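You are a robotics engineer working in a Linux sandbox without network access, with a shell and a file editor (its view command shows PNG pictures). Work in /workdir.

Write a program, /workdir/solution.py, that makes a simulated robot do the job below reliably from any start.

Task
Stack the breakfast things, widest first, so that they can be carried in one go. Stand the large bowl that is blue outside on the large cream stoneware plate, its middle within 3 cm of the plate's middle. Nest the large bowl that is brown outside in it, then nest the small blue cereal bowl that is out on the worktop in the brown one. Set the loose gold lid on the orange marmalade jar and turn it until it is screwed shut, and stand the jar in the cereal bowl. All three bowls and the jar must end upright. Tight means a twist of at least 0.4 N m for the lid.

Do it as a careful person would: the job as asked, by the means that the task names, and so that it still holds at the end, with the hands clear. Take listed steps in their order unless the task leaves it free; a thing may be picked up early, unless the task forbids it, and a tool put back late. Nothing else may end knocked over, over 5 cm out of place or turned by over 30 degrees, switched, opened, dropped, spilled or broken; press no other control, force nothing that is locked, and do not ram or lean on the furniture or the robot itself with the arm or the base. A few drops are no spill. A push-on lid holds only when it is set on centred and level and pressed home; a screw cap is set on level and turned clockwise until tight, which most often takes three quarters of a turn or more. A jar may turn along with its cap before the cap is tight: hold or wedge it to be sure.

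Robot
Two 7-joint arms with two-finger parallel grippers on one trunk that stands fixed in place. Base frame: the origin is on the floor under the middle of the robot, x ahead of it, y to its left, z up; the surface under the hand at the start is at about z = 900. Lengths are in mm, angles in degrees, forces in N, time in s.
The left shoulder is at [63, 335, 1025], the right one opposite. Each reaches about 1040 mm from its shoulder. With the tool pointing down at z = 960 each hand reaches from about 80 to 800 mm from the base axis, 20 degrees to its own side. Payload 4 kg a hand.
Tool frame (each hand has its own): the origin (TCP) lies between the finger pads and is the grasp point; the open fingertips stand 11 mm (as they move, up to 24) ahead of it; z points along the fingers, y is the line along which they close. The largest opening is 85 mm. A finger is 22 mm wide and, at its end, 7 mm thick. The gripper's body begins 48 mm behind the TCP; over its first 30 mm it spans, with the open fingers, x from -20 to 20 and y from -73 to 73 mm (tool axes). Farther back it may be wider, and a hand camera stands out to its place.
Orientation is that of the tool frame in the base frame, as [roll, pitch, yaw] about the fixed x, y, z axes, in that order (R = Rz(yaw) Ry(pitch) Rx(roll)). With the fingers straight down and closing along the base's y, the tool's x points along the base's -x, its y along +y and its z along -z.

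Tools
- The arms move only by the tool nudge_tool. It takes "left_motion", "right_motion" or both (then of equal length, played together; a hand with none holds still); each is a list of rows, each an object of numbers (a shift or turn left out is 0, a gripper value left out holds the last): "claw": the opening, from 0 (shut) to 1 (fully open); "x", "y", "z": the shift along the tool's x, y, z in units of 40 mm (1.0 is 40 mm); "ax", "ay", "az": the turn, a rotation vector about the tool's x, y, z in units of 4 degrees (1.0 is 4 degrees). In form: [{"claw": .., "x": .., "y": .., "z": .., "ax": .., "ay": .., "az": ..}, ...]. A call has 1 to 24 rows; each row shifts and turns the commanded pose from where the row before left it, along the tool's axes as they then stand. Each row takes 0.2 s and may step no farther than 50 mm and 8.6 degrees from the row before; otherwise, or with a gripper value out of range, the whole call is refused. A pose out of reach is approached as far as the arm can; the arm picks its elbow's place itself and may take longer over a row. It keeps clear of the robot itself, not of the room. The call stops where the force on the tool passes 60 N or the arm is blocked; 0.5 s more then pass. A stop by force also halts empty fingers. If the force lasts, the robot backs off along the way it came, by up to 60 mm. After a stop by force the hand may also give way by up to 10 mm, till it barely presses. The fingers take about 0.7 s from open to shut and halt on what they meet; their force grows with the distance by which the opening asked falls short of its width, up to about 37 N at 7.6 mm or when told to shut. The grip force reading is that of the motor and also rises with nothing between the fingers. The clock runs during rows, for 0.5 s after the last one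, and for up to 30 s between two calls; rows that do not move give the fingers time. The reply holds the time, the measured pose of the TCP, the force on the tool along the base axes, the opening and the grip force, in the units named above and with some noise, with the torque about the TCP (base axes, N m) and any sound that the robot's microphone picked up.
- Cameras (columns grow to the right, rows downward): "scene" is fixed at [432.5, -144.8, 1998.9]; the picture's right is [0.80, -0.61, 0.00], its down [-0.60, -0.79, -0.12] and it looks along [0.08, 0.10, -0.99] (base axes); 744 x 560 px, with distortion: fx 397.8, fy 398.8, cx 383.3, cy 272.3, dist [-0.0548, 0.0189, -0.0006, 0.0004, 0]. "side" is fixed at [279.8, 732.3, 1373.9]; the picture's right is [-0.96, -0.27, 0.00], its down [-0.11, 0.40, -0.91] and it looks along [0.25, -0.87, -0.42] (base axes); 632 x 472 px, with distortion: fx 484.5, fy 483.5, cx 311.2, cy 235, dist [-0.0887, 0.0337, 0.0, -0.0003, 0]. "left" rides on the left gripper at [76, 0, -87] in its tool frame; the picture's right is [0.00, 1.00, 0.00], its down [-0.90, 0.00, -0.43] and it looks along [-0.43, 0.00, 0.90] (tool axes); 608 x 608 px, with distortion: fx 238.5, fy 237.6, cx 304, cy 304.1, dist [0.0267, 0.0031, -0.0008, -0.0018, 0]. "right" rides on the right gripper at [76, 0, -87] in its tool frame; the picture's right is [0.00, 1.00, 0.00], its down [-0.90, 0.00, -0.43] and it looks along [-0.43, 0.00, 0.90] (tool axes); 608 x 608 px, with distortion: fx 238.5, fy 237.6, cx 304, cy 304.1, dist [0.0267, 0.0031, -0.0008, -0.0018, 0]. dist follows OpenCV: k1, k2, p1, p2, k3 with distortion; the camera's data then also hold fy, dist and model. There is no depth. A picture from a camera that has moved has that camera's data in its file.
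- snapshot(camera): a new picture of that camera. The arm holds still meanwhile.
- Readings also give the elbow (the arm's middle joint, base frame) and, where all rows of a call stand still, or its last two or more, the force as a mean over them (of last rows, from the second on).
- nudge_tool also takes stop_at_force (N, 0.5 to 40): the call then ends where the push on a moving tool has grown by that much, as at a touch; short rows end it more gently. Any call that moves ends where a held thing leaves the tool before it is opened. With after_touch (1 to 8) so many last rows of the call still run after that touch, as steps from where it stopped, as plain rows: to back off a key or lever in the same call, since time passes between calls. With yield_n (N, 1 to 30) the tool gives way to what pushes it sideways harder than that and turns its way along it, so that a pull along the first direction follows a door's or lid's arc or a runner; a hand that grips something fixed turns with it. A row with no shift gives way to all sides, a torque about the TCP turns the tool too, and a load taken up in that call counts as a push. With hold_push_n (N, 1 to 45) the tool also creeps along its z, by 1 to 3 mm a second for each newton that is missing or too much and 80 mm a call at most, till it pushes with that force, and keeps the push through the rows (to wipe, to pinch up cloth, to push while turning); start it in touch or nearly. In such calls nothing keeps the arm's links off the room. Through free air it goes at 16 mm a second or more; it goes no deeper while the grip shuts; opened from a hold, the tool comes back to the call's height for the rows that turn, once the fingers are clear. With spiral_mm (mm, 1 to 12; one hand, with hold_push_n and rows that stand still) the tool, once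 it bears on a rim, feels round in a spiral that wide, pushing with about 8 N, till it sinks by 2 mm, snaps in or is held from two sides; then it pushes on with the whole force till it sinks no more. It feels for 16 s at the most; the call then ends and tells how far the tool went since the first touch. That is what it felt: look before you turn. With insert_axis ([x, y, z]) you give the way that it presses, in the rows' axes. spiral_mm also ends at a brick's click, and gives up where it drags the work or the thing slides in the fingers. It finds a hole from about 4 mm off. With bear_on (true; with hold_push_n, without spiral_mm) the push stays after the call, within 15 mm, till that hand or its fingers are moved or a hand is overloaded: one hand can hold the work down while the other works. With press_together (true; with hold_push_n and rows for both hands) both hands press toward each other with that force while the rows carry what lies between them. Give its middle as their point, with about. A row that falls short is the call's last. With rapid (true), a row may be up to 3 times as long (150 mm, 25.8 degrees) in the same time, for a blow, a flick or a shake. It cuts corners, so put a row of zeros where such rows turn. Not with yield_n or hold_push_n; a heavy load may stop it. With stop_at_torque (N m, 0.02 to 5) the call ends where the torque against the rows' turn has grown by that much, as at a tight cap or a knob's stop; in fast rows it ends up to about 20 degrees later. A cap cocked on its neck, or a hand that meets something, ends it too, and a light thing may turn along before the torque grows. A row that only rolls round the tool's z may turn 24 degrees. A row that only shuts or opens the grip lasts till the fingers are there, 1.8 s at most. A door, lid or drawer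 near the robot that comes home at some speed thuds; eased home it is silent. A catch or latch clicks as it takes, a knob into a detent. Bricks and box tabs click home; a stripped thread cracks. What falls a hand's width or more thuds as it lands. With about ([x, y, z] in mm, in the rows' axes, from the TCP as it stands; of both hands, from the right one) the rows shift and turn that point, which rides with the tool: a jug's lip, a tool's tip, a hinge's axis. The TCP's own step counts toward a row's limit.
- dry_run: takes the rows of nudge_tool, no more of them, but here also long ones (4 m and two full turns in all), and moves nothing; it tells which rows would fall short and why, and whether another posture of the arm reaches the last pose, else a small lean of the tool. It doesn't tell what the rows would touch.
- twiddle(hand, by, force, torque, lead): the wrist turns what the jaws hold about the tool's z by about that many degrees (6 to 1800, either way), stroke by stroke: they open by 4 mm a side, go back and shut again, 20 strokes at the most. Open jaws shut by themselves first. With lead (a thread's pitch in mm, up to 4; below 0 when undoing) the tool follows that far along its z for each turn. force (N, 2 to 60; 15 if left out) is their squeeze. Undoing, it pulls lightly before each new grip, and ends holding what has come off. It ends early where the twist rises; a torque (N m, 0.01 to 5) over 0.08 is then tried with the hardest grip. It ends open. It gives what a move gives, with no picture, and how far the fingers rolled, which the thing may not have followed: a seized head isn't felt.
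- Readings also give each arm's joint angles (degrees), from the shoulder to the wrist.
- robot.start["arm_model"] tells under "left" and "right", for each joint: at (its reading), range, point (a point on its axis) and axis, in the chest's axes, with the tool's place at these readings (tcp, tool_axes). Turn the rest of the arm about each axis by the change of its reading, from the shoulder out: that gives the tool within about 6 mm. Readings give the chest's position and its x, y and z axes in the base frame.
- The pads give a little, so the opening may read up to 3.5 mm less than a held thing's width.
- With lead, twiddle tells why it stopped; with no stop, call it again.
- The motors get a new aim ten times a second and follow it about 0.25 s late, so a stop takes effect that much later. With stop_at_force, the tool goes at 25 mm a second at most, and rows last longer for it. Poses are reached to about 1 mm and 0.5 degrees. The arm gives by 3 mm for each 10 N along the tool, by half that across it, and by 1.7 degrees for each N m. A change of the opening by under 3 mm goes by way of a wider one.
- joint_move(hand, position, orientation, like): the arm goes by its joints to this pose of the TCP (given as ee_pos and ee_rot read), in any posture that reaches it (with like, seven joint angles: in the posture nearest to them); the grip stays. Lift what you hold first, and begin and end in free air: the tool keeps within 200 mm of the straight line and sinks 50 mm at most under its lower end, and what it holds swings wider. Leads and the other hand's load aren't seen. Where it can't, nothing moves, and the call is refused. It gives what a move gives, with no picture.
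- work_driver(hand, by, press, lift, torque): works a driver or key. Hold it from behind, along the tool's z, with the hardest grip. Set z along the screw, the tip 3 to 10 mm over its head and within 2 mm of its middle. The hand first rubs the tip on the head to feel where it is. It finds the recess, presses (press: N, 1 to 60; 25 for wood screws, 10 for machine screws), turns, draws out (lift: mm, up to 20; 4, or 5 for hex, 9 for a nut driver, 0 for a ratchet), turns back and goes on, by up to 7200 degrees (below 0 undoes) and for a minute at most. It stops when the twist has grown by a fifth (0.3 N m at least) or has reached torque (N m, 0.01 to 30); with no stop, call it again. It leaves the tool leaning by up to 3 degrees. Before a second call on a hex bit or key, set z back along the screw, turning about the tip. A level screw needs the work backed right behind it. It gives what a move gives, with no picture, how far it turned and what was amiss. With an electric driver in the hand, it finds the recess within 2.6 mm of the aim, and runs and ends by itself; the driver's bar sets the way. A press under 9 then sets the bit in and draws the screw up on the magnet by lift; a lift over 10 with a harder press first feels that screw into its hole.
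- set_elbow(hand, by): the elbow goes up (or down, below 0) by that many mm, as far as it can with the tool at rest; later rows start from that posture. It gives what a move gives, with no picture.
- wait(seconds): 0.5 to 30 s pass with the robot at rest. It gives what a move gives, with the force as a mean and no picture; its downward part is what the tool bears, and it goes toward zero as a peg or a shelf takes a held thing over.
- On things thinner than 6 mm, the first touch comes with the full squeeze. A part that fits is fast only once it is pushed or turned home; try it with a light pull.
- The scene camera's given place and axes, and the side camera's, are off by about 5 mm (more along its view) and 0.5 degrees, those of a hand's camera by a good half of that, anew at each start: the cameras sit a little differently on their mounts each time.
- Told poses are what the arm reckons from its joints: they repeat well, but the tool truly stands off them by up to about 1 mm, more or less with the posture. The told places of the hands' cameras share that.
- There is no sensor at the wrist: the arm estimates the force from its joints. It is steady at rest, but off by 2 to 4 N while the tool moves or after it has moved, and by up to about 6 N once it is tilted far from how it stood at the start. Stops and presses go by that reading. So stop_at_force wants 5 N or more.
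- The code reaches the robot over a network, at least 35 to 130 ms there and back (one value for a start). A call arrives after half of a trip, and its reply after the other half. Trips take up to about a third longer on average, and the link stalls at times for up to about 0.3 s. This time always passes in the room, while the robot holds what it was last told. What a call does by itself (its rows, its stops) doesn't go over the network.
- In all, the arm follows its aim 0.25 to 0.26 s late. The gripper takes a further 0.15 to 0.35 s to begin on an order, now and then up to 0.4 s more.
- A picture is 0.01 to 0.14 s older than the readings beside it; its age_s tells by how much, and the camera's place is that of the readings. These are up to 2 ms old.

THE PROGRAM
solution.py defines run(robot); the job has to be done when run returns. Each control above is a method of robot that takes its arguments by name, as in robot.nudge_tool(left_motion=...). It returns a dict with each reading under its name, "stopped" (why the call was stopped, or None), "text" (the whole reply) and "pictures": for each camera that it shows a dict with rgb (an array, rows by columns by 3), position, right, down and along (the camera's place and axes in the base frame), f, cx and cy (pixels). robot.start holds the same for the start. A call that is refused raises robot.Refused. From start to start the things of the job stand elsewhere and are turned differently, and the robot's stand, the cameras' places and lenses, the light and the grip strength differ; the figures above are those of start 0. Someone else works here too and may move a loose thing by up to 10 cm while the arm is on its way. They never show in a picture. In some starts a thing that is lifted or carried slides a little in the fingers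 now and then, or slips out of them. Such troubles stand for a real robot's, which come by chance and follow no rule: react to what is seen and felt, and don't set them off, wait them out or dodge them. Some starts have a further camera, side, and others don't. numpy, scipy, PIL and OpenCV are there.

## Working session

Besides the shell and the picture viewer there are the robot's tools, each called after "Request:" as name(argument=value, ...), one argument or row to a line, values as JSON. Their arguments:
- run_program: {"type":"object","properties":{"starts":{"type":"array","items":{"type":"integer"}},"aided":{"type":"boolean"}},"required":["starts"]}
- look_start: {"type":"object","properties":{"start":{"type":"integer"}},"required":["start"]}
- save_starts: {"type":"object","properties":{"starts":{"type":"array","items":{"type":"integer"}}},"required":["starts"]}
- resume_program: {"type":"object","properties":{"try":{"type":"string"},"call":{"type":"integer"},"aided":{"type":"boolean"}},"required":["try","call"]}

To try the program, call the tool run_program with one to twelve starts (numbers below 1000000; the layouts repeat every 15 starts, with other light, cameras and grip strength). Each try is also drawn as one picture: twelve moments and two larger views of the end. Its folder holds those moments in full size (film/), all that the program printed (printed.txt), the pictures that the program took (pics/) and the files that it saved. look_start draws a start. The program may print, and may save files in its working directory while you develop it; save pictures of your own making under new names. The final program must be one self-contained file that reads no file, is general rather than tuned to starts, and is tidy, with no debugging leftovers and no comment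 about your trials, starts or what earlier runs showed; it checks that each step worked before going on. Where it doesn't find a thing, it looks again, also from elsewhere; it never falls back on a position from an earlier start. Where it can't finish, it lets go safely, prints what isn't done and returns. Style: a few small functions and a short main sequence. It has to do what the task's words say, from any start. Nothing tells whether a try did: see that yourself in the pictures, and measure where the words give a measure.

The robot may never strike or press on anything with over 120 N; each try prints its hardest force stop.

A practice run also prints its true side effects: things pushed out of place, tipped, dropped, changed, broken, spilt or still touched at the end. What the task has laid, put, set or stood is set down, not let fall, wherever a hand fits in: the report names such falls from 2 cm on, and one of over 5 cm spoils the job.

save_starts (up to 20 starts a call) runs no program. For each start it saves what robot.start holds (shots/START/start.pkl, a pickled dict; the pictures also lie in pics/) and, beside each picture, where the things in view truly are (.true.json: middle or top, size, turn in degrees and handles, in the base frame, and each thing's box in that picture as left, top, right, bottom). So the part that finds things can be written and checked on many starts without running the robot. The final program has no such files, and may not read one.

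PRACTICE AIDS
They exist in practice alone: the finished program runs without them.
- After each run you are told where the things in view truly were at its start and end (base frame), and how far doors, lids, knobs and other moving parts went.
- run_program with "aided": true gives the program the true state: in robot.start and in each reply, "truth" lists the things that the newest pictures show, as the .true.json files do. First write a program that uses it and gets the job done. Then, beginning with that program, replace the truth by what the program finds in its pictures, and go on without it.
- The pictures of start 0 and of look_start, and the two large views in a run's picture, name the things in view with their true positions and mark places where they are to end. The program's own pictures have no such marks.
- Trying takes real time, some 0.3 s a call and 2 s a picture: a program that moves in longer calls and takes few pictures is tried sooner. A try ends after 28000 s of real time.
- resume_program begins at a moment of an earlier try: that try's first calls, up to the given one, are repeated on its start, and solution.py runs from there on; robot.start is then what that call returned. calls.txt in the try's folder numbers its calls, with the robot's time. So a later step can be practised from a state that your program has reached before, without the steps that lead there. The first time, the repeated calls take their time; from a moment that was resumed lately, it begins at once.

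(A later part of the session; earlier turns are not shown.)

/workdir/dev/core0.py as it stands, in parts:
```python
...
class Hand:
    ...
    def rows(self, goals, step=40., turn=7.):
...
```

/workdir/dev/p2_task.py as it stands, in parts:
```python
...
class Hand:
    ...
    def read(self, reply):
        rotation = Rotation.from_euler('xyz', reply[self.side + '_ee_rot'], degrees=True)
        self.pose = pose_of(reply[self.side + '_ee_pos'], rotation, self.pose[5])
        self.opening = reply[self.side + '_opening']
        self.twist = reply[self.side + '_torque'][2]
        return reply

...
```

```bash
cd /workdir && cat dev/p3_debug.py dev/build.sh dev/fake.py dev/pr.sh dev/ov.py
```

```text
# DEBUG
import pickle
np.set_printoptions(precision=1, suppress=True, linewidth=200)
TRUE = {}
_print, _dbg = print, open('dbg.txt', 'w')
def dbg(*a): _print(*a, file=_dbg, flush=True)
def print(*a): _print(*a); dbg('!!', *a)
def _name(o):
    if 'centre' not in o: return None
    n = o['name']
    if n == 'serving bowl': return 'blue bowl' if max(o['size']) > 215 else 'brown bowl'
    return {'large stoneware plate': 'plate', 'orange marmalade jar': 'jar'}.get(n, n)
class Spy:
    def __init__(s, robot):
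        s.r = robot; s.start = robot.start; s.Refused = robot.Refused; s.n = 0; s.log = []; s.note(robot.start)
    def note(s, r):
        s.last = r
        t = r.get('truth') or []
        if r.get('pictures'):
            for o in t:
                if _name(o) in SHAPES: TRUE[_name(o)] = o
            s.log.append(dict({k: v for k, v in r.items() if k not in ('pictures', 'text')}, call=s.n, cams=list(r['pictures']), eyes=[np.array(p['position']) for p in r['pictures'].values()]))
            pickle.dump(s.log, open('log.pkl', 'wb'))
    def __getattr__(s, f):
        def call(**kw):
            r = getattr(s.r, f)(**kw); s.n += 1; s.note(r)
            if f == 'snapshot': dbg(f'#{s.n} snap', kw['camera']); return r
            h = kw.get('hand') or ('left' if 'left_motion' in kw else 'right')
            extra = [l for l in r['text'].split('\n') if not l.startswith(('left_', 'right_', 'chest', 'time_s', 'truth', 'stopped')) and 'joints allow' not in l]
            import sys
            fr = sys._getframe(1); names = []
            while fr and len(names) < 4: names.append(fr.f_code.co_name); fr = fr.f_back
            st = r['stopped'] or ''
            if 'changed by as much' in st: st = 'TOUCH'
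            dbg(f'#{s.n}', r['time_s'], h[0], '<'.join(names[1:3]), np.array(r[h + '_ee_pos']), 'F', np.array(r[h + '_contact_force']), 'Tz', r[h + '_torque'][2], 'o', r[h + '_opening'], r[h + '_finger_force'], 'j', np.round(r[h + '_joint angles']).astype(int).tolist(), st[:300], ' '.join(extra)[:300])
            return r
        return call
_measure, _search, _run = measure, search, run
def _true(name):
    o = TRUE.get('lid' if name == 'closed jar' else name)
    if not o: return ''
    return f"TRUE {np.array(o['centre']).astype(int)} top {o['centre'][2] + (7 if name == 'closed jar' else SHAPES[name].height / 2)} tilt {o['tilt']} yaw {o['yaw']}"
_fit, FITS = fit_outline, []
def fit_outline(*a):
    r = _fit(*a); FITS.append(r); return r
def measure(view, name, guesses, doubt, placed=np.asarray, reaches=CLOSE):
    FITS.clear()
    p = _measure(view, name, guesses, doubt, placed, reaches)
    b = max(FITS, key=lambda f: f[2] + 0.3 * f[1])
    g = np.array(guesses[0]) if placed is np.asarray else placed(np.zeros(6))
    dbg('    M', name, g, '->', p, f'seen {b[1]:.2f} match {b[2]:.2f}', _true(name)); return p
def search(views, name, *a, **k):
    p, sc = _search(views, name, *a, **k)
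    dbg('    S', name, len(views), p[:3], round(float(sc), 2)); return p, sc
def run(robot):
    _run(Spy(robot))
#!/bin/bash
cd /workdir
if [ "$1" = final ]; then cat dev/p1_vision.py dev/p2_task.py > solution.py; else cat dev/p1_vision.py dev/p2_task.py dev/p3_debug.py $1 > solution.py; fi
python3 -c "import ast;ast.parse(open('solution.py').read())"; date
# kinematic stand-in to catch plain coding errors before a real try
import sys; sys.path.insert(0,'dev')
from util import load,truth
src=open('dev/p1_vision.py').read()+open('dev/p2_task.py').read()
exec(src)
class Fake:
    class Refused(Exception): pass
    def __init__(s,n): s.start=load(n); s.st=dict(s.start); s.t=0; s.calls=0; s.pics=0; s.turned=0
    def snapshot(s,camera): s.pics+=1; return {'pictures':s.st['pictures']}
    def nudge_tool(s,**kw):
        s.calls+=1; s.st['stopped']=None
        for h in('left','right'):
            rows=kw.get(h+'_motion')
            if not rows: continue
            assert len(rows)<=24
            p=np.array(s.st[h+'_ee_pos']);R=Rotation.from_euler('xyz',s.st[h+'_ee_rot'],degrees=True)
            for r in rows:
                d=np.array([r.get(k,0) for k in'xyz'])*40; a=np.array([r.get('a'+k,0) for k in'xyz'])*4
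                assert np.linalg.norm(d)<=50 and (np.linalg.norm(a)<=8.6 or (not d.any() and not a[:2].any() and abs(a[2])<=24)),(d,a)
                p=p+R.apply(d);R=R*Rotation.from_rotvec(a,degrees=True); s.t+=.2
                w=np.linalg.norm(p-309.5*R.apply(UP)-[63,335 if h=='left' else -335,1025])
                if not 270<w<728: print('REACH',h,p,w)
                if 'claw' in r:
                    o=r['claw']*85; z=R.apply(UP)[2]; s.t+=.6*(len(rows)==1)
                    if o==0: o=71 if z>-.5 else 61 if z<-.995 or abs(R.apply([0,1,0])[2])<.05 else 6
                    s.st[h+'_opening']=o; s.st[h+'_finger_force']=36*(r['claw']==0)
                if 'stop_at_torque' in kw:
                    s.turned+=a[2]
                    if s.turned>260: s.st['stopped']='the torque grew'; s.st[h+'_torque']=[0,0,s.st[h+'_torque'][2]]; break
                elif s.turned>260 and 0<a[2]<3: s.st[h+'_torque']=[0,0,s.st[h+'_torque'][2]+a[2]*.25]; o='left' if h=='right' else 'right'; s.st[o+'_torque']=[0,0,-s.st[h+'_torque'][2]]
            s.st[h+'_ee_pos']=p;s.st[h+'_ee_rot']=R.as_euler('xyz',degrees=True)
        s.t+=.6; s.last=s.st
        return s.st
_s=search
def search(views,name,middle,*a,**k): return _s(views,name,middle,*a,**k) if len(views)>1 and a[0][0]>300 else (np.r_[middle[:3],0,0],.8)
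def measure(view,name,guess,doubt,placed=None,*a,**k):
    if placed: return placed(np.zeros(6))
    return np.array(guess[0])*[1,1,1,.4,.4]
dbg=print
for n in map(int,sys.argv[1:]):
    f=Fake(n); run(f); print(n,'time',round(f.t),'calls',f.calls,'pics',f.pics)
#!/bin/bash
# pr.sh run from to : log lines between calls, without joints
awk -v a=$2 -v b=$3 '/^#[0-9]+/{n=substr($1,2)+0} n>=a&&n<=b' /workdir/runs/$1/dbg.txt | sed -E 's/ j \[[^]]*\]//; s/ +/ /g; s/\[ /[/g' | cut -c1-200
# overlay: python3 dev/ov.py run call[,call..]  -> draws guesses/results of the M lines after these snapshots
import sys,re,glob,pickle; sys.path.insert(0,'dev')
from util import *; from mont import mont
exec(open('dev/p1_vision.py').read())
def picfile(run,call,cam=None):
    log=pickle.load(open(f'{run}/log.pkl','rb'))
    e=[e for e in log if e['call']==call][0]; cam=cam or e['cams'][0]
    k=[x for x in log if cam in x['cams']].index(e) if False else [x['call'] for x in log if cam in x['cams']].index(call)
    return sorted(glob.glob(f'{run}/pics/*_{cam}.png'))[k]
def nums(s): return np.array([float(x) for x in re.findall(r'-?\d+\.?\d*',s)])
if __name__=='__main__':
    run=glob.glob('runs/'+sys.argv[1])[0]; L=open(run+'/dbg.txt').read().split('\n'); ims=[]
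    for call in map(int,sys.argv[2].split(',')):
        p=readpic(picfile(run,call)); im=p['rgb'][...,::-1].copy(); v=View(p)
        i=[k for k,l in enumerate(L) if l.startswith(f'#{call} ')][0]+1
        while L[i].startswith('    '):
            m=re.match(r'\s+M ([a-z ]+) \[(.*?)\] -> (None|\[.*?\])',L[i]); i+=1
            if not m: continue
            for txt,col in((m[2],(0,0,255)),(m[3],(0,255,0))):
                if txt=='None': continue
                pl=nums(txt)
                for q in v.project(pl[:3]+tilt(pl).apply(SHAPES[m[1]].edge*way(np.arange(0,360,4)))): cv2.circle(im,tuple(np.round(q).astype(int).tolist()),1,col,-1)
        cv2.putText(im,str(call),(5,25),0,0.8,(0,255,255),2); ims.append(im)
    mont(ims,min(len(ims),int(sys.argv[3]) if len(sys.argv)>3 else 3),'tmp/ov.png',(608,608))
```

```bash
cd /workdir && python3 - <<'E'
s=open('dev/fake.py').read()
s=s.replace("            for r in rows:\n","            if 'stop_at_force' in kw and s.st[h+'_finger_force']>0 and kw['stop_at_force']==6: rows=rows[:int(len(rows)*.6+.5)]\n            for r in rows:\n")
open('dev/fake.py','w').write(s)
E
python3 dev/fake.py 0 1 2 3 9 2>&1 | tail -30
```

```text
PROOF -14.999999999999943 [0, 0, np.float64(0.25)] [0, 0, np.float64(-0.25)]
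PROOF -15.999999999999972 [0, 0, np.float64(0.5)] [0, 0, np.float64(-0.5)]
PROOF -16.99999999999997 [0, 0, np.float64(0.75)] [0, 0, np.float64(-0.75)]
PROOF -17.99999999999997 [0, 0, np.float64(1.0)] [0, 0, np.float64(-1.0)]
PROOF -18.99999999999997 [0, 0, np.float64(1.25)] [0, 0, np.float64(-1.25)]
0 time 269 calls 134 pics 40
PROOF -14.999999999999943 [0, 0, np.float64(0.25)] [0, 0, np.float64(-0.25)]
PROOF -15.999999999999972 [0, 0, np.float64(0.5)] [0, 0, np.float64(-0.5)]
PROOF -16.99999999999997 [0, 0, np.float64(0.75)] [0, 0, np.float64(-0.75)]
PROOF -17.99999999999997 [0, 0, np.float64(1.0)] [0, 0, np.float64(-1.0)]
PROOF -18.99999999999997 [0, 0, np.float64(1.25)] [0, 0, np.float64(-1.25)]
1 time 270 calls 134 pics 40
PROOF -14.999999999999943 [0, 0, np.float64(0.25)] [0, 0, np.float64(-0.25)]
PROOF -15.999999999999972 [0, 0, np.float64(0.5)] [0, 0, np.float64(-0.5)]
PROOF -16.99999999999997 [0, 0, np.float64(0.75)] [0, 0, np.float64(-0.75)]
PROOF -17.99999999999997 [0, 0, np.float64(1.0)] [0, 0, np.float64(-1.0)]
PROOF -18.99999999999997 [0, 0, np.float64(1.25)] [0, 0, np.float64(-1.25)]
2 time 267 calls 134 pics 40
PROOF -15.000000000000057 [0, 0, np.float64(0.25)] [0, 0, np.float64(-0.25)]
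PROOF -16.000000000000057 [0, 0, np.float64(0.5)] [0, 0, np.float64(-0.5)]
PROOF -17.000000000000057 [0, 0, np.float64(0.75)] [0, 0, np.float64(-0.75)]
PROOF -18.000000000000057 [0, 0, np.float64(1.0)] [0, 0, np.float64(-1.0)]
PROOF -19.000000000000057 [0, 0, np.float64(1.25)] [0, 0, np.float64(-1.25)]
3 time 273 calls 135 pics 40
PROOF -15.0 [0, 0, np.float64(0.25)] [0, 0, np.float64(-0.25)]
PROOF -16.0 [0, 0, np.float64(0.5)] [0, 0, np.float64(-0.5)]
PROOF -17.0 [0, 0, np.float64(0.75)] [0, 0, np.float64(-0.75)]
PROOF -18.00000000000003 [0, 0, np.float64(1.0)] [0, 0, np.float64(-1.0)]
PROOF -19.00000000000003 [0, 0, np.float64(1.25)] [0, 0, np.float64(-1.25)]
9 time 269 calls 134 pics 40
```

```bash
cd /workdir && dev/build.sh
```

```text
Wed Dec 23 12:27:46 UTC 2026
```

Request:
run_program(
  starts=[1,2,3,4,5,6],
  aided=true,
)

```text
start 1: the program ran to its end; ended at 218 s after 155 calls; force stops 0; side effects: none; picture: runs/010_start1/film.png
truly, at the start (base frame, mm): serving bowl middle [457.0, 231.0, 950.0], turned -91.0 degrees; large stoneware plate middle [427.0, -60.0, 912.0], turned 85.0 degrees; serving bowl middle [411.0, -441.0, 950.0], turned 9.0 degrees; serving bowl top [457.0, 231.0, 908.0], turned -91.0 degrees; cereal bowl middle [793.0, 174.0, 934.0], turned -88.0 degrees; serving bowl brown top [411.0, -441.0, 908.0], turned 9.0 degrees; orange marmalade jar middle [630.0, 40.0, 951.0], turned -90.0 degrees; dirty bowl top [793.0, 174.0, 908.0], turned -88.0 degrees; mug middle [400.0, 432.0, 947.0], turned -90.0 degrees; lid middle [630.0, 180.0, 907.0], turned -90.0 degrees
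truly, at the end (base frame, mm): serving bowl middle [420.0, -82.0, 958.0], turned -91.0 degrees; large stoneware plate middle [427.0, -60.0, 912.0], turned 85.0 degrees; serving bowl middle [419.0, -83.0, 984.0], turned 13.0 degrees; serving bowl top [420.0, -82.0, 916.0], turned -91.0 degrees; cereal bowl middle [793.0, 174.0, 934.0], turned -88.0 degrees; serving bowl brown top [418.0, -83.0, 942.0], turned 13.0 degrees; orange marmalade jar middle [630.0, 40.0, 951.0], turned -90.0 degrees; dirty bowl top [793.0, 174.0, 908.0], turned -88.0 degrees; mug middle [400.0, 432.0, 947.0], turned -90.0 degrees; notepad middle [597.0, -420.0, 904.0], turned -90.0 degrees; sink plug middle [580.0, 495.0, 914.0], turned -90.0 degrees; mug middle [625.0, -590.0, 947.0], turned -120.0 degrees
brown bowl: it stands askew
brown bowl: it stands askew
brown bowl: it stands askew
brown bowl: it stands askew
brown bowl: it stands askew
brown bowl: it stands askew
Not done: gave up on the brown bowl

start 2: the program ran to its end; ended at 171 s after 108 calls; force stops 0; side effects: none; picture: runs/010_start2/film.png
truly, at the start (base frame, mm): serving bowl middle [470.0, 270.0, 950.0], turned -90.0 degrees; large stoneware plate middle [490.0, 0.0, 912.0], turned -90.0 degrees; serving bowl middle [470.0, -280.0, 950.0], turned -90.0 degrees; serving bowl top [470.0, 270.0, 908.0], turned -90.0 degrees; cereal bowl middle [808.0, 250.0, 934.0], turned 93.0 degrees; serving bowl brown top [470.0, -280.0, 908.0], turned -90.0 degrees; orange marmalade jar middle [680.0, 90.0, 951.0], turned -90.0 degrees; dirty bowl top [808.0, 250.0, 908.0], turned 93.0 degrees; mug middle [450.0, 482.0, 947.0], turned -90.0 degrees; lid middle [680.0, 230.0, 907.0], turned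 -90.0 degrees
truly, at the end (base frame, mm): serving bowl middle [468.0, -16.0, 958.0], turned -90.0 degrees; large stoneware plate middle [490.0, 0.0, 912.0], turned -90.0 degrees; serving bowl middle [467.0, -16.0, 980.0], turned -89.0 degrees; serving bowl top [468.0, -16.0, 916.0], turned -90.0 degrees; cereal bowl middle [808.0, 250.0, 934.0], turned 93.0 degrees; serving bowl brown top [466.0, -17.0, 938.0], turned -89.0 degrees; orange marmalade jar middle [680.0, 90.0, 951.0], turned -90.0 degrees; dirty bowl top [808.0, 250.0, 908.0], turned 93.0 degrees; mug middle [450.0, 482.0, 947.0], turned -90.0 degrees; notepad middle [647.0, -370.0, 904.0], turned -90.0 degrees; dish brush middle [450.0, -650.0, 920.0], turned -90.0 degrees; sink plug middle [630.0, 545.0, 914.0], turned -90.0 degrees
brown bowl: the fingers met something at the brown bowl
brown bowl: it stands askew
brown bowl: it stands askew
brown bowl: it stands askew
brown bowl: it stands askew
brown bowl: it stands askew
Not done: gave up on the brown bowl

start 3: the program ran to its end; ended at 216 s after 139 calls; force stops 0; side effects: serving bowl brown broken; picture: runs/010_start3/film.png
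truly, at the start (base frame, mm): serving bowl middle [340.0, 183.0, 950.0], turned -95.0 degrees; large stoneware plate middle [390.0, -100.0, 912.0], turned -90.0 degrees; serving bowl middle [364.0, -439.0, 950.0], turned 95.0 degrees; serving bowl top [340.0, 183.0, 908.0], turned -95.0 degrees; cereal bowl middle [775.0, 120.0, 934.0], turned -90.0 degrees; serving bowl brown top [364.0, -439.0, 908.0], turned 95.0 degrees; orange marmalade jar middle [580.0, -10.0, 951.0], turned -90.0 degrees; dirty bowl top [775.0, 120.0, 908.0], turned -90.0 degrees; mug middle [350.0, 382.0, 947.0], turned -90.0 degrees; lid middle [580.0, 130.0, 907.0], turned -90.0 degrees
truly, at the end (base frame, mm): serving bowl middle [389.0, -99.0, 958.0], turned -90.0 degrees; large stoneware plate middle [390.0, -100.0, 912.0], turned -90.0 degrees; serving bowl middle [7897.0, -26065.0, -60001.0], turned -74.0 degrees; serving bowl top [389.0, -99.0, 916.0], turned -90.0 degrees; cereal bowl middle [775.0, 120.0, 934.0], turned -90.0 degrees; orange marmalade jar middle [580.0, -10.0, 951.0], turned -90.0 degrees; dirty bowl top [775.0, 120.0, 908.0], turned -90.0 degrees; mug middle [350.0, 382.0, 947.0], turned -90.0 degrees; sink plug middle [530.0, 445.0, 914.0], turned -90.0 degrees; notepad middle [547.0, -470.0, 904.0], turned -90.0 degrees; sponge middle [652.0, 363.0, 916.0]; mug middle [575.0, -640.0, 947.0], turned -120.0 degrees; block of cheese middle [672.0, -499.0, 924.0], turned -70.0 degrees; lid middle [580.0, 130.0, 907.0], turned -90.0 degrees
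truly, parts that move: washing-up liquid flip lid turns from 0 (shut) to 150 (open) degrees: -0 at the start, -0 to -0 on the way, -0 at the end; spray bottle trigger turns from 0 (shut) to 20 (open) degrees: -0 at the start, -0 to -0 on the way, -0 at the end
blue bowl: the left hand did not get there (fell short)
brown bowl: the right hand did not get there (stopped in row 10 (right hand): the held thing left the tool; the commanded pose is now the measured one)
brown bowl: the brown bowl is nowhere to be seen
brown bowl: the brown bowl is nowhere to be seen
brown bowl: the brown bowl is nowhere to be seen
brown bowl: the brown bowl is nowhere to be seen
brown bowl: the brown bowl is nowhere to be seen
Not done: gave up on the brown bowl

start 4: the program ran to its end; ended at 566 s after 328 calls; force stops 0; side effects: none; picture: runs/010_start4/film.png
truly, at the start (base frame, mm): serving bowl middle [470.0, 220.0, 950.0], turned -90.0 degrees; large stoneware plate middle [468.0, -63.0, 912.0], turned 88.0 degrees; serving bowl middle [450.0, -415.0, 950.0], turned -176.0 degrees; serving bowl top [470.0, 220.0, 908.0], turned -90.0 degrees; cereal bowl middle [850.0, 154.0, 934.0], turned 162.0 degrees; serving bowl brown top [450.0, -415.0, 908.0], turned -176.0 degrees; orange marmalade jar middle [680.0, 40.0, 951.0], turned -90.0 degrees; dirty bowl top [850.0, 154.0, 908.0], turned 162.0 degrees; mug middle [450.0, 432.0, 947.0], turned -90.0 degrees; lid middle [680.0, 180.0, 907.0], turned -90.0 degrees
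truly, at the end (base frame, mm): serving bowl middle [455.0, -87.0, 958.0], turned -96.0 degrees; large stoneware plate middle [468.0, -63.0, 912.0], turned 88.0 degrees; serving bowl middle [454.0, -89.0, 980.0], turned -177.0 degrees; serving bowl top [455.0, -87.0, 916.0], turned -96.0 degrees; cereal bowl middle [456.0, -87.0, 972.0], turned 161.0 degrees; serving bowl brown top [452.0, -90.0, 938.0], turned -177.0 degrees; orange marmalade jar middle [460.0, -87.0, 999.0], turned -101.0 degrees; dirty bowl top [455.0, -88.0, 946.0], turned 161.0 degrees; mug middle [450.0, 432.0, 947.0], turned -90.0 degrees; lid middle [458.0, -84.0, 1047.0], turned -5.0 degrees; notepad middle [647.0, -420.0, 904.0], turned -90.0 degrees; sink plug middle [630.0, 495.0, 914.0], turned -90.0 degrees
truly, parts that move: washing-up liquid flip lid turns from 0 (shut) to 150 (open) degrees: -0 at the start, -0 to -0 on the way, -0 at the end; spray bottle trigger turns from 0 (shut) to 20 (open) degrees: -0 at the start, -0 to -0 on the way, -0 at the end
brown bowl: it stands askew
closed jar: the cereal bowl is not where it was
closed jar: the cereal bowl is not where it was
closed jar: the cereal bowl is not where it was
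closed jar: the cereal bowl is not where it was
closed jar: the cereal bowl is not where it was

start 5: the program ran to its end; ended at 450 s after 270 calls; force stops 0; side effects: none; picture: runs/010_start5/film.png
truly, at the start (base frame, mm): serving bowl middle [359.0, 234.0, 950.0], turned 92.0 degrees; large stoneware plate middle [390.0, -50.0, 912.0], turned -90.0 degrees; serving bowl middle [339.0, -441.0, 950.0], turned -97.0 degrees; serving bowl top [359.0, 234.0, 908.0], turned 92.0 degrees; cereal bowl middle [730.0, 181.0, 934.0], turned 12.0 degrees; serving bowl brown top [339.0, -441.0, 908.0], turned -97.0 degrees; orange marmalade jar middle [580.0, 40.0, 951.0], turned -90.0 degrees; dirty bowl top [730.0, 181.0, 908.0], turned 12.0 degrees; lid middle [580.0, 180.0, 907.0], turned -90.0 degrees; mug middle [350.0, 432.0, 947.0], turned -90.0 degrees
truly, at the end (base frame, mm): serving bowl middle [390.0, -50.0, 958.0], turned 88.0 degrees; large stoneware plate middle [390.0, -50.0, 912.0], turned -90.0 degrees; serving bowl middle [383.0, -51.0, 987.0], turned -100.0 degrees; serving bowl top [390.0, -50.0, 916.0], turned 88.0 degrees; cereal bowl middle [392.0, -52.0, 978.0], turned 7.0 degrees; serving bowl brown top [380.0, -51.0, 945.0], turned -100.0 degrees; orange marmalade jar middle [397.0, -54.0, 1006.0], turned -88.0 degrees; dirty bowl top [390.0, -52.0, 952.0], turned 7.0 degrees; mug middle [350.0, 432.0, 947.0], turned -90.0 degrees; lid middle [395.0, -49.0, 1054.0], turned 12.0 degrees; notepad middle [547.0, -420.0, 904.0], turned -90.0 degrees; sink plug middle [530.0, 495.0, 914.0], turned -90.0 degrees; mug middle [575.0, -590.0, 947.0], turned -120.0 degrees; sponge middle [652.0, 413.0, 916.0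]; block of cheese middle [673.0, -449.0, 924.0], turned -70.0 degrees; saucer middle [672.0, -447.0, 910.0], turned -90.0 degrees
truly, parts that move: washing-up liquid flip lid turns from 0 (shut) to 150 (open) degrees: -0 at the start, -0 to -0 on the way, -0 at the end; spray bottle trigger turns from 0 (shut) to 20 (open) degrees: -0 at the start, -0 to -0 on the way, -0 at the end; top drawer slides from 0 (shut) to 575 (open) mm: 0 at the start, 0 to 0 on the way, 0 at the end
blue bowl: the blue bowl does not sit well in the fingers
brown bowl: the brown bowl does not sit well in the fingers
closed jar: the cereal bowl is not where it was
closed jar: the cereal bowl is not where it was
closed jar: it stands askew

start 6: the program ran to its end; ended at 406 s after 246 calls; force stops 0; side effects: none; picture: runs/010_start6/film.png
truly, at the start (base frame, mm): serving bowl middle [420.0, 220.0, 950.0], turned -90.0 degrees; large stoneware plate middle [440.0, -50.0, 912.0], turned -90.0 degrees; serving bowl middle [387.0, -353.0, 950.0], turned 156.0 degrees; serving bowl top [420.0, 220.0, 908.0], turned -90.0 degrees; cereal bowl middle [801.0, 180.0, 934.0], turned -12.0 degrees; serving bowl brown top [387.0, -353.0, 908.0], turned 156.0 degrees; orange marmalade jar middle [630.0, 40.0, 951.0], turned -90.0 degrees; dirty bowl top [801.0, 180.0, 908.0], turned -12.0 degrees; mug middle [400.0, 432.0, 947.0], turned -90.0 degrees; lid middle [630.0, 180.0, 907.0], turned -90.0 degrees
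truly, at the end (base frame, mm): serving bowl middle [443.0, -49.0, 958.0], turned -90.0 degrees; large stoneware plate middle [440.0, -50.0, 912.0], turned -90.0 degrees; serving bowl middle [442.0, -50.0, 984.0], turned 153.0 degrees; cereal bowl middle [443.0, -48.0, 976.0], turned -14.0 degrees; serving bowl brown top [441.0, -51.0, 942.0], turned 153.0 degrees; orange marmalade jar middle [446.0, -48.0, 1003.0], turned -96.0 degrees; dirty bowl top [443.0, -48.0, 950.0], turned -14.0 degrees; mug middle [400.0, 432.0, 947.0], turned -90.0 degrees; lid middle [444.0, -46.0, 1051.0], turned -1.0 degrees; notepad middle [597.0, -420.0, 904.0], turned -90.0 degrees; sink plug middle [580.0, 495.0, 914.0], turned -90.0 degrees; mug middle [625.0, -590.0, 947.0], turned -120.0 degrees
truly, parts that move: washing-up liquid flip lid turns from 0 (shut) to 150 (open) degrees: -0 at the start, -0 to -0 on the way, -0 at the end; spray bottle trigger turns from 0 (shut) to 20 (open) degrees: -0 at the start, -0 to -0 on the way, -0 at the end; wall cupboard light button slides from 0 (shut) to 2 (open) mm: -0 at the start, -0 to -0 on the way, -0 at the end
brown bowl: the brown bowl does not sit well in the fingers
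closed jar: the cereal bowl is not where it was
```

```bash
cd /workdir; dev/pr.sh 010_start1 0 75
```

```text
 S plate 3 [428. -60. 924.] 0.81
 S blue bowl 3 [458. 231. 1000.] 0.71
 S brown bowl 3 [412. -445. 1000.] 0.81
 S cereal bowl 3 [796. 176. 968.] 0.8
 S jar 3 [625. 41. 1003.] 0.83
 S lid 3 [627. 172. 914.] 0.63
#1 6.4 r move<travel [348.7 -268.1 1205.2] F [-0.8 -1.1 0.9] Tz -0.19 o 85.3 0.0 
#2 11.8 r move<travel [359.8 -370.1 1220.9] F [-0.2 -1.1 -0.7] Tz -0.19 o 85.3 0.0 
#3 17.2 l move<travel [335.1 230.6 1150.6] F [-0.1 0.4 0.3] Tz -0.08 o 46.4 0.0 
#4 22.6 l move<travel [336.8 287.8 1110.6] F [-1. 0.6 1.4] Tz -0.06 o 46.4 0.1 
#5 24.2 l move<travel [336.4 286.7 1048.3] F [0. 0.5 2.4] Tz 0.19 o 46.4 0.1 
#6 snap left
 S blue bowl 1 [460. 227. 1000.] 0.63
 M blue bowl [458. 231. 1000. 0. 0.] -> [458.1 229.6 1001. 0.3 -0.5] seen 0.81 match 0.92 TRUE [457 231 950] top 1000.0 tilt 0 yaw -91.0
#7 25.4 l move<pick_up [345.2 282.1 1026.6] F [-0.6 0.5 1.1] Tz -0.24 o 46.4 0.0 
#8 28.4 l feel<<genexpr> [363.6 274. 978.6] F [-0.7 0.5 2. ] Tz -0.13 o 46.4 0.2 
#9 30.5 l grip<pick_up [363.2 274.7 978.2] F [0.5 0.2 1.4] Tz -0.11 o 12.0 29.0 
#10 32.0 l move<carry [362.1 274.2 999.6] F [-1.1 0.3 -6.8] Tz -0.11 o 12.0 29.5 
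#11 snap left
 M blue bowl [456.9 229. 1022.4 0.1 -0.4] -> [454.2 222.9 1022.8 0.4 -0.1] seen 0.34 match 0.98 TRUE [454 225 971] top 1021.0 tilt 0 yaw -95.0
#12 35.0 l move<carry [362.3 274.3 1050.5] F [-0.1 0.1 -6.6] Tz 0.01 o 12.0 29.3 
#13 snap left
 M blue bowl [454.3 223.2 1074.4 0.2 -0.5] -> [454. 223.2 1074. 0.4 -0.5] seen 0.34 match 0.95 TRUE [454 225 1023] top 1073.0 tilt 0 yaw -95.0
#14 39.4 l move<carry [336.7 -9.2 1050.2] F [0.4 0.7 -6.1] Tz -0.17 o 12.8 28.8 
#15 snap left
 M blue bowl [428.5 -60.4 1073.1 -0.2 0.2] -> [428.9 -60.6 1071.7 0.3 1.3] seen 0.37 match 1.00 TRUE [428 -59 1019] top 1069.0 tilt 2 yaw -95.0
 S plate 1 [428. -62. 924.] 0.65
 M plate [428. -60. 924. 0. 0.] -> [428.5 -61.5 924.2 0.1 -0.2] seen 0.43 match 0.98 TRUE [427 -60 912] top 924.0 tilt 0 yaw 85.0
#16 41.7 l move<carry [336.9 -10.7 1012.3] F [-0.2 0. -5.8] Tz -0.1 o 12.8 29.2 
#17 snap left
 M blue bowl [428.9 -61.4 1036.1 0.1 -0.1] -> [428.7 -61.2 1035.8 0.1 0. ] seen 0.36 match 1.00 TRUE [429 -59 983] top 1033.0 tilt 0 yaw -94.0
#18 43.7 l move<carry [336.6 -10.6 1003.5] F [-0.1 -0.1 -5.4] Tz 0.06 o 12.8 28.6 
#19 45.5 l feel<lower [336.7 -11. 985.8] F [1.5 -0.3 -4.4] Tz 0.1 o 12.8 29.2 TOUCH 
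#20 47.4 l grip<let_go [336.7 -10. 985.5] F [-0.2 -0.5 0.4] Tz 0.11 o 23.9 0.1 
#21 49.8 l move<let_go [305.6 4.7 1066.1] F [0.5 -0.7 0.6] Tz -0.07 o 23.9 0.1 
#22 snap left
 S blue bowl 1 [432.3 -63.4 1010.4] 0.57
 M blue bowl [428.3 -61.4 1010.4 0. -0.6] -> [430.1 -61.2 1009.8 0.1 -0.6] seen 0.74 match 0.99 TRUE [429 -60 958] top 1008.0 tilt 0 yaw -95.0
#23 51.0 l move<travel [305.7 4.8 1110.1] F [-1. -0.2 0. ] Tz -0.02 o 23.9 0.0 
#24 54.2 l move<travel [359.5 370.5 1219. ] F [-1.6 -0.8 1.3] Tz 0.07 o 23.9 0.1 
#25 56.0 r move<travel [295.1 -499.3 1110. ] F [0.4 -0.7 -0.4] Tz -0.2 o 46.4 0.0 
#26 57.6 r move<travel [294.8 -499.8 1048.9] F [0.3 -0.2 -0.1] Tz 0.0 o 46.4 0.0 
#27 snap right
 S brown bowl 1 [413. -438. 1000.] 0.63
 M brown bowl [412. -445. 1000. 0. 0.] -> [412. -440. 1001.6 0.2 -0.1] seen 0.82 match 0.96 TRUE [411 -441 950] top 1000.0 tilt 0 yaw 9.0
#28 58.8 r move<pick_up [304. -489.6 1026.9] F [1.2 -1.8 0.4] Tz -0.12 o 46.0 0.1 
#29 61.8 r feel<<genexpr> [322.5 -483.2 979.2] F [0.5 -1.5 0.2] Tz 0.07 o 46.0 0.0 
#30 64.4 r grip<pick_up [322.4 -483.6 978.7] F [1.2 -0.8 -0.1] Tz -0.16 o 13.7 29.1 
#31 66.9 r move<carry [319.4 -484.2 1026.9] F [-0.4 0. -7.3] Tz -0.36 o 13.7 29.4 
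#32 snap right
 M brown bowl [411.4 -439.6 1025.3 -5.9 12.2] -> [410.9 -435.6 1025.7 -6.1 12.2] seen 0.34 match 0.95 TRUE [400 -442 976] top 1026.0 tilt 13 yaw 11.0
#33 71.1 r move<carry [317.2 -485.3 1158.5] F [-0.7 -0.7 -6. ] Tz -0.02 o 13.7 28.8 
#34 snap right
 M brown bowl [408.7 -436.7 1158.4 -5.8 11.7] -> [409.3 -436.4 1170.9 0.2 10.1] seen 0.24 match 0.86 TRUE [398 -443 1108] top 1158.0 tilt 13 yaw 11.0
#35 76.5 r move<carry [340.4 -110.6 1167.9] F [1. -2.1 -6.8] Tz -0.08 o 10.5 30.2 
#36 snap right
 M brown bowl [432.1 -59.5 1171.5 -6.3 12.1] -> [431.4 -59.8 1161.5 -10.5 8.5] seen 0.30 match 1.00 TRUE [423 -71 1112] top 1162.0 tilt 14 yaw 15.0
 S blue bowl 1 [414.1 -83.2 1009.8] 0.45
 M blue bowl [430.1 -61.2 1009.8 0.1 -0.6] -> [414.9 -84.7 999.5 0. 0. ] seen 0.41 match 0.98 TRUE [429 -60 958] top 1008.0 tilt 0 yaw -95.0
#37 78.4 r move<carry [325.7 -134.2 1171. ] F [1.5 -0.2 -6.8] Tz -0.08 o 10.5 29.8 
#38 80.8 r move<carry [325.4 -132.4 1060.7] F [1.4 1.3 -4.7] Tz -0.01 o 10.5 30.1 
#39 snap right
 M brown bowl [416.5 -81.9 1052.6 -6.4 11.9] -> [416.7 -81.8 1052.4 -6.3 11.6] seen 0.29 match 1.00 TRUE [406 -89 1003] top 1053.0 tilt 13 yaw 15.0
#40 82.5 r move<carry [325.5 -134.4 1051.7] F [0.9 1.8 -2.8] Tz 0.11 o 10.5 29.8 
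#41 83.7 r feel<lower [325.3 -134.6 1048.6] F [0. 0.1 -5.9] Tz -0.02 o 10.5 29.7 TOUCH 
#42 85.0 r feel<lower [324.7 -134.2 1044.4] F [0. 0.4 -4.6] Tz 0.05 o 10.5 29.2 TOUCH 
#43 86.2 r grip<let_go [324.9 -134.6 1043.5] F [0.3 -1.5 -0.1] Tz -0.11 o 22.1 0.0 
#44 88.5 r move<let_go [323.1 -134.3 1130.8] F [0.8 -0.9 -1.2] Tz -0.18 o 22.1 0.1 
#45 snap right
 S brown bowl 1 [405. -96.5 1035.9] 0.31
 M brown bowl [416. -83.5 1035.9 -6.7 11.6] -> [416.8 -83.5 1036.1 -7.1 11.7] seen 0.77 match 1.00 TRUE [405 -91 986] top 1036.0 tilt 14 yaw 15.0
#46 90.3 r move<press_level [331.4 -135.6 1114.6] F [-0.5 -1.7 0.9] Tz -0.06 o 0.0 23.7 
#47 91.5 r move<press_level [331.6 -135.8 1090.8] F [0.4 -1.2 0.8] Tz -0.06 o 0.0 23.3 
#48 93.4 r feel<press_level [329. -136.1 1062.3] F [0.5 0.8 3.2] Tz -0.04 o 0.0 23.6 
#49 94.6 r move<press_level [328.6 -136.8 1090.9] F [0.6 -0.8 -0.7] Tz -0.29 o 0.0 23.5 
#50 95.6 r move<press_level [322.9 -134. 1131.1] F [0.4 -0.1 0.5] Tz -0.32 o 0.0 24.3 
#51 snap right
 S brown bowl 1 [405.8 -94.5 1036.1] 0.32
 M brown bowl [416.8 -83.5 1036.1 -7.1 11.7] -> [418.9 -81.9 1036.1 -3.7 7.1] seen 0.77 match 0.99 TRUE [411 -87 985] top 1035.0 tilt 8 yaw 14.0
#52 96.8 r move<press_level [328.5 -129.3 1104.6] F [0.7 -1.8 1.2] Tz -0.06 o 0.0 24.0 
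#53 98.0 r move<press_level [328.2 -128.9 1079.8] F [0.1 -2.1 0.8] Tz -0.12 o 0.0 23.6 
#54 99.6 r feel<press_level [327.7 -130.2 1062.2] F [-1.2 -1.7 4.2] Tz -0.05 o 0.0 24.4 
#55 100.8 r move<press_level [327.9 -129.8 1090.8] F [-0.5 -1.2 -1.2] Tz -0.11 o 0.0 23.4 
#56 101.7 r move<press_level [323. -133.9 1132. ] F [-0.1 -1.4 -0.9] Tz -0.27 o 0.0 24.1 
#57 snap right
 S brown bowl 1 [419.9 -78.9 1036.1] 0.27
 M brown bowl [418.9 -81.9 1036.1 -3.7 7.1] -> [419.8 -81.7 1036.3 -2.8 5.7] seen 0.78 match 0.99 TRUE [413 -86 986] top 1036.0 tilt 6 yaw 14.0
#58 102.9 r move<press_level [327.6 -127. 1101. ] F [0.6 -0.9 -0.1] Tz -0.15 o 0.0 24.2 
#59 104.1 r move<press_level [328.5 -127. 1078.2] F [0.9 -1.5 0.2] Tz -0.07 o 0.0 23.8 
#60 105.5 r feel<press_level [326.8 -127.2 1062.5] F [-1.9 -2.4 4. ] Tz -0.06 o 0.0 24.2 
#61 106.7 r move<press_level [327.3 -127.6 1091. ] F [0.1 -1.5 -0.6] Tz -0.15 o 0.0 23.8 
#62 107.8 r move<press_level [322.8 -133.8 1131.7] F [0.4 0.1 -0.2] Tz -0.3 o 0.0 24.0 
#63 snap right
 S brown bowl 1 [420.8 -80.7 1036.3] 0.28
 M brown bowl [419.8 -81.7 1036.3 -2.8 5.7] -> [419.8 -81.8 1036.4 -2.8 5.7] seen 0.78 match 0.99 TRUE [413 -86 986] top 1036.0 tilt 6 yaw 14.0
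#64 109.0 r move<press_level [327.7 -127.6 1101.6] F [0.3 -1.6 1.7] Tz -0.17 o 0.0 23.9 
#65 110.2 r move<press_level [328.6 -127.8 1077.9] F [1.2 -1.6 0.3] Tz -0.1 o 0.0 24.0 
#66 111.6 r feel<press_level [327.2 -127.4 1062.7] F [-0.5 -2.4 3.7] Tz -0.05 o 0.0 24.0 
#67 112.7 r move<press_level [327.6 -127.5 1091.5] F [-0.1 -0.7 -1.3] Tz -0.18 o 0.0 23.9 
#68 113.7 r move<press_level [323.2 -133.1 1131.2] F [0.7 -1.2 -1.1] Tz -0.23 o 0.0 23.5 
#69 snap right
 S brown bowl 1 [420.8 -80.8 1036.4] 0.28
 M brown bowl [419.8 -81.8 1036.4 -2.8 5.7] -> [420.1 -81.8 1036.3 -2.7 5.6] seen 0.78 match 0.99 TRUE [414 -85 986] top 1036.0 tilt 6 yaw 14.0
!! brown bowl: it stands askew
#70 116.3 r move<travel [360.5 -370.1 1221.1] F [0.4 -0.1 -0.8] Tz -0.28 o 0.0 23.8 
#71 snap left
#72 snap right
#73 snap scene
 S brown bowl 3 [437.1 -46.8 1000. ] 0.36
 S brown bowl 3 [434.1 -55.8 1016. ] 0.35
 S brown bowl 3 [416.1 -82.8 1032. ] 0.59
 S brown bowl 3 [416.1 -91.8 1048. ] 0.53
 S brown bowl 3 [413.1 -97.8 1064. ] 0.41
 S brown bowl 3 [392.1 121.2 1080. ] 0.23
 S brown bowl 3 [386.1 151.2 1096. ] 0.2
#74 120.5 r move<travel [288. -93.7 1109.9] F [1.3 -1.9 1.1] Tz -0.02 o 45.6 0.1 
#75 121.7 r move<travel [287.6 -94.3 1081.3] F [-0.1 -0.6 1.4] Tz 0.09 o 45.6 0.2 
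```

View /workdir/runs/010_start1/film.png

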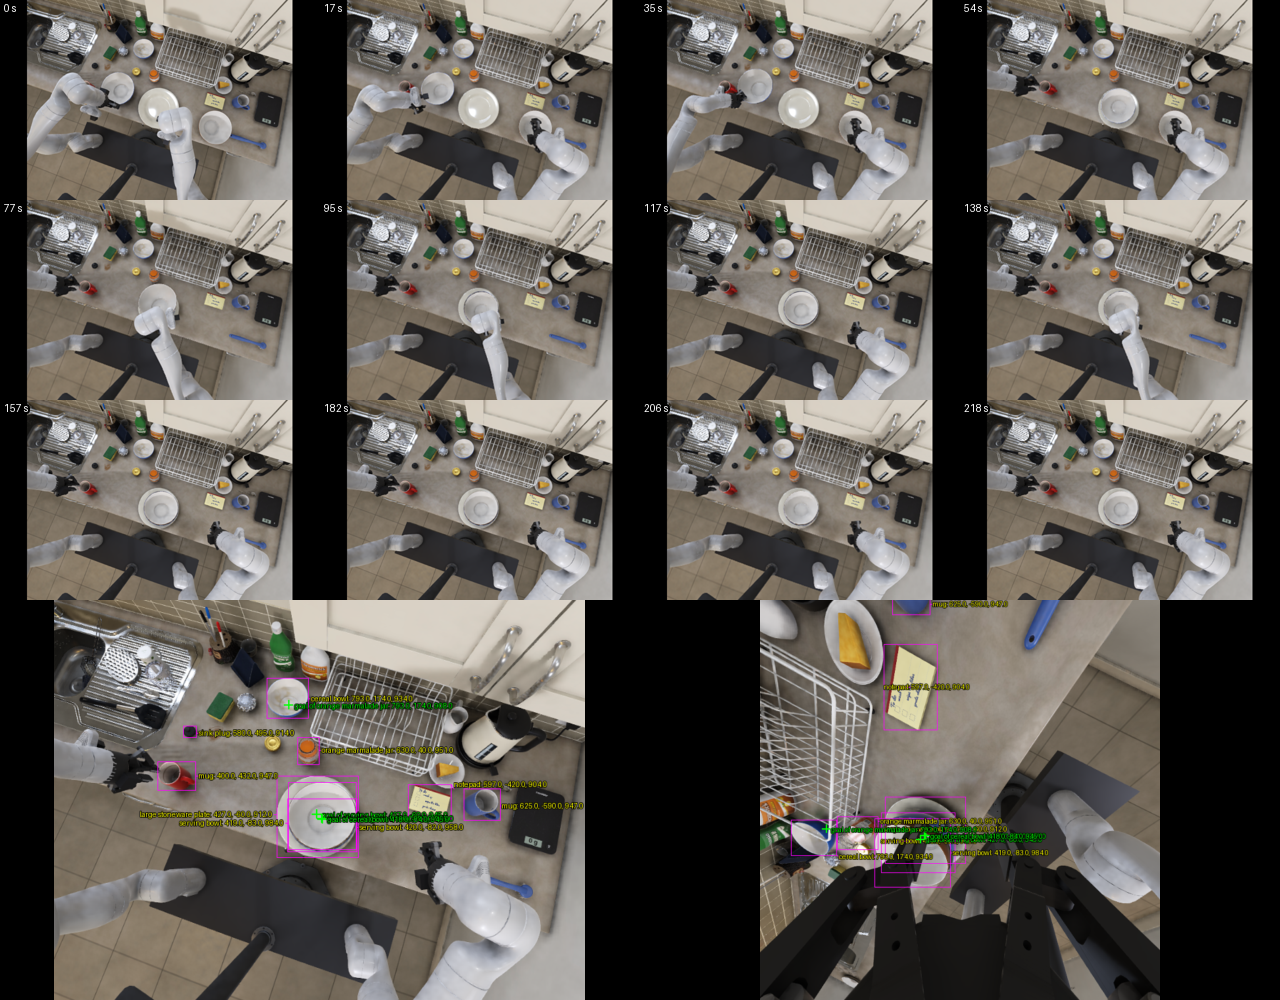

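```bash
cd /workdir && python3 dev/ov.py 010_start1 15,34,36,39,45,69
```

```text
(no output)
```

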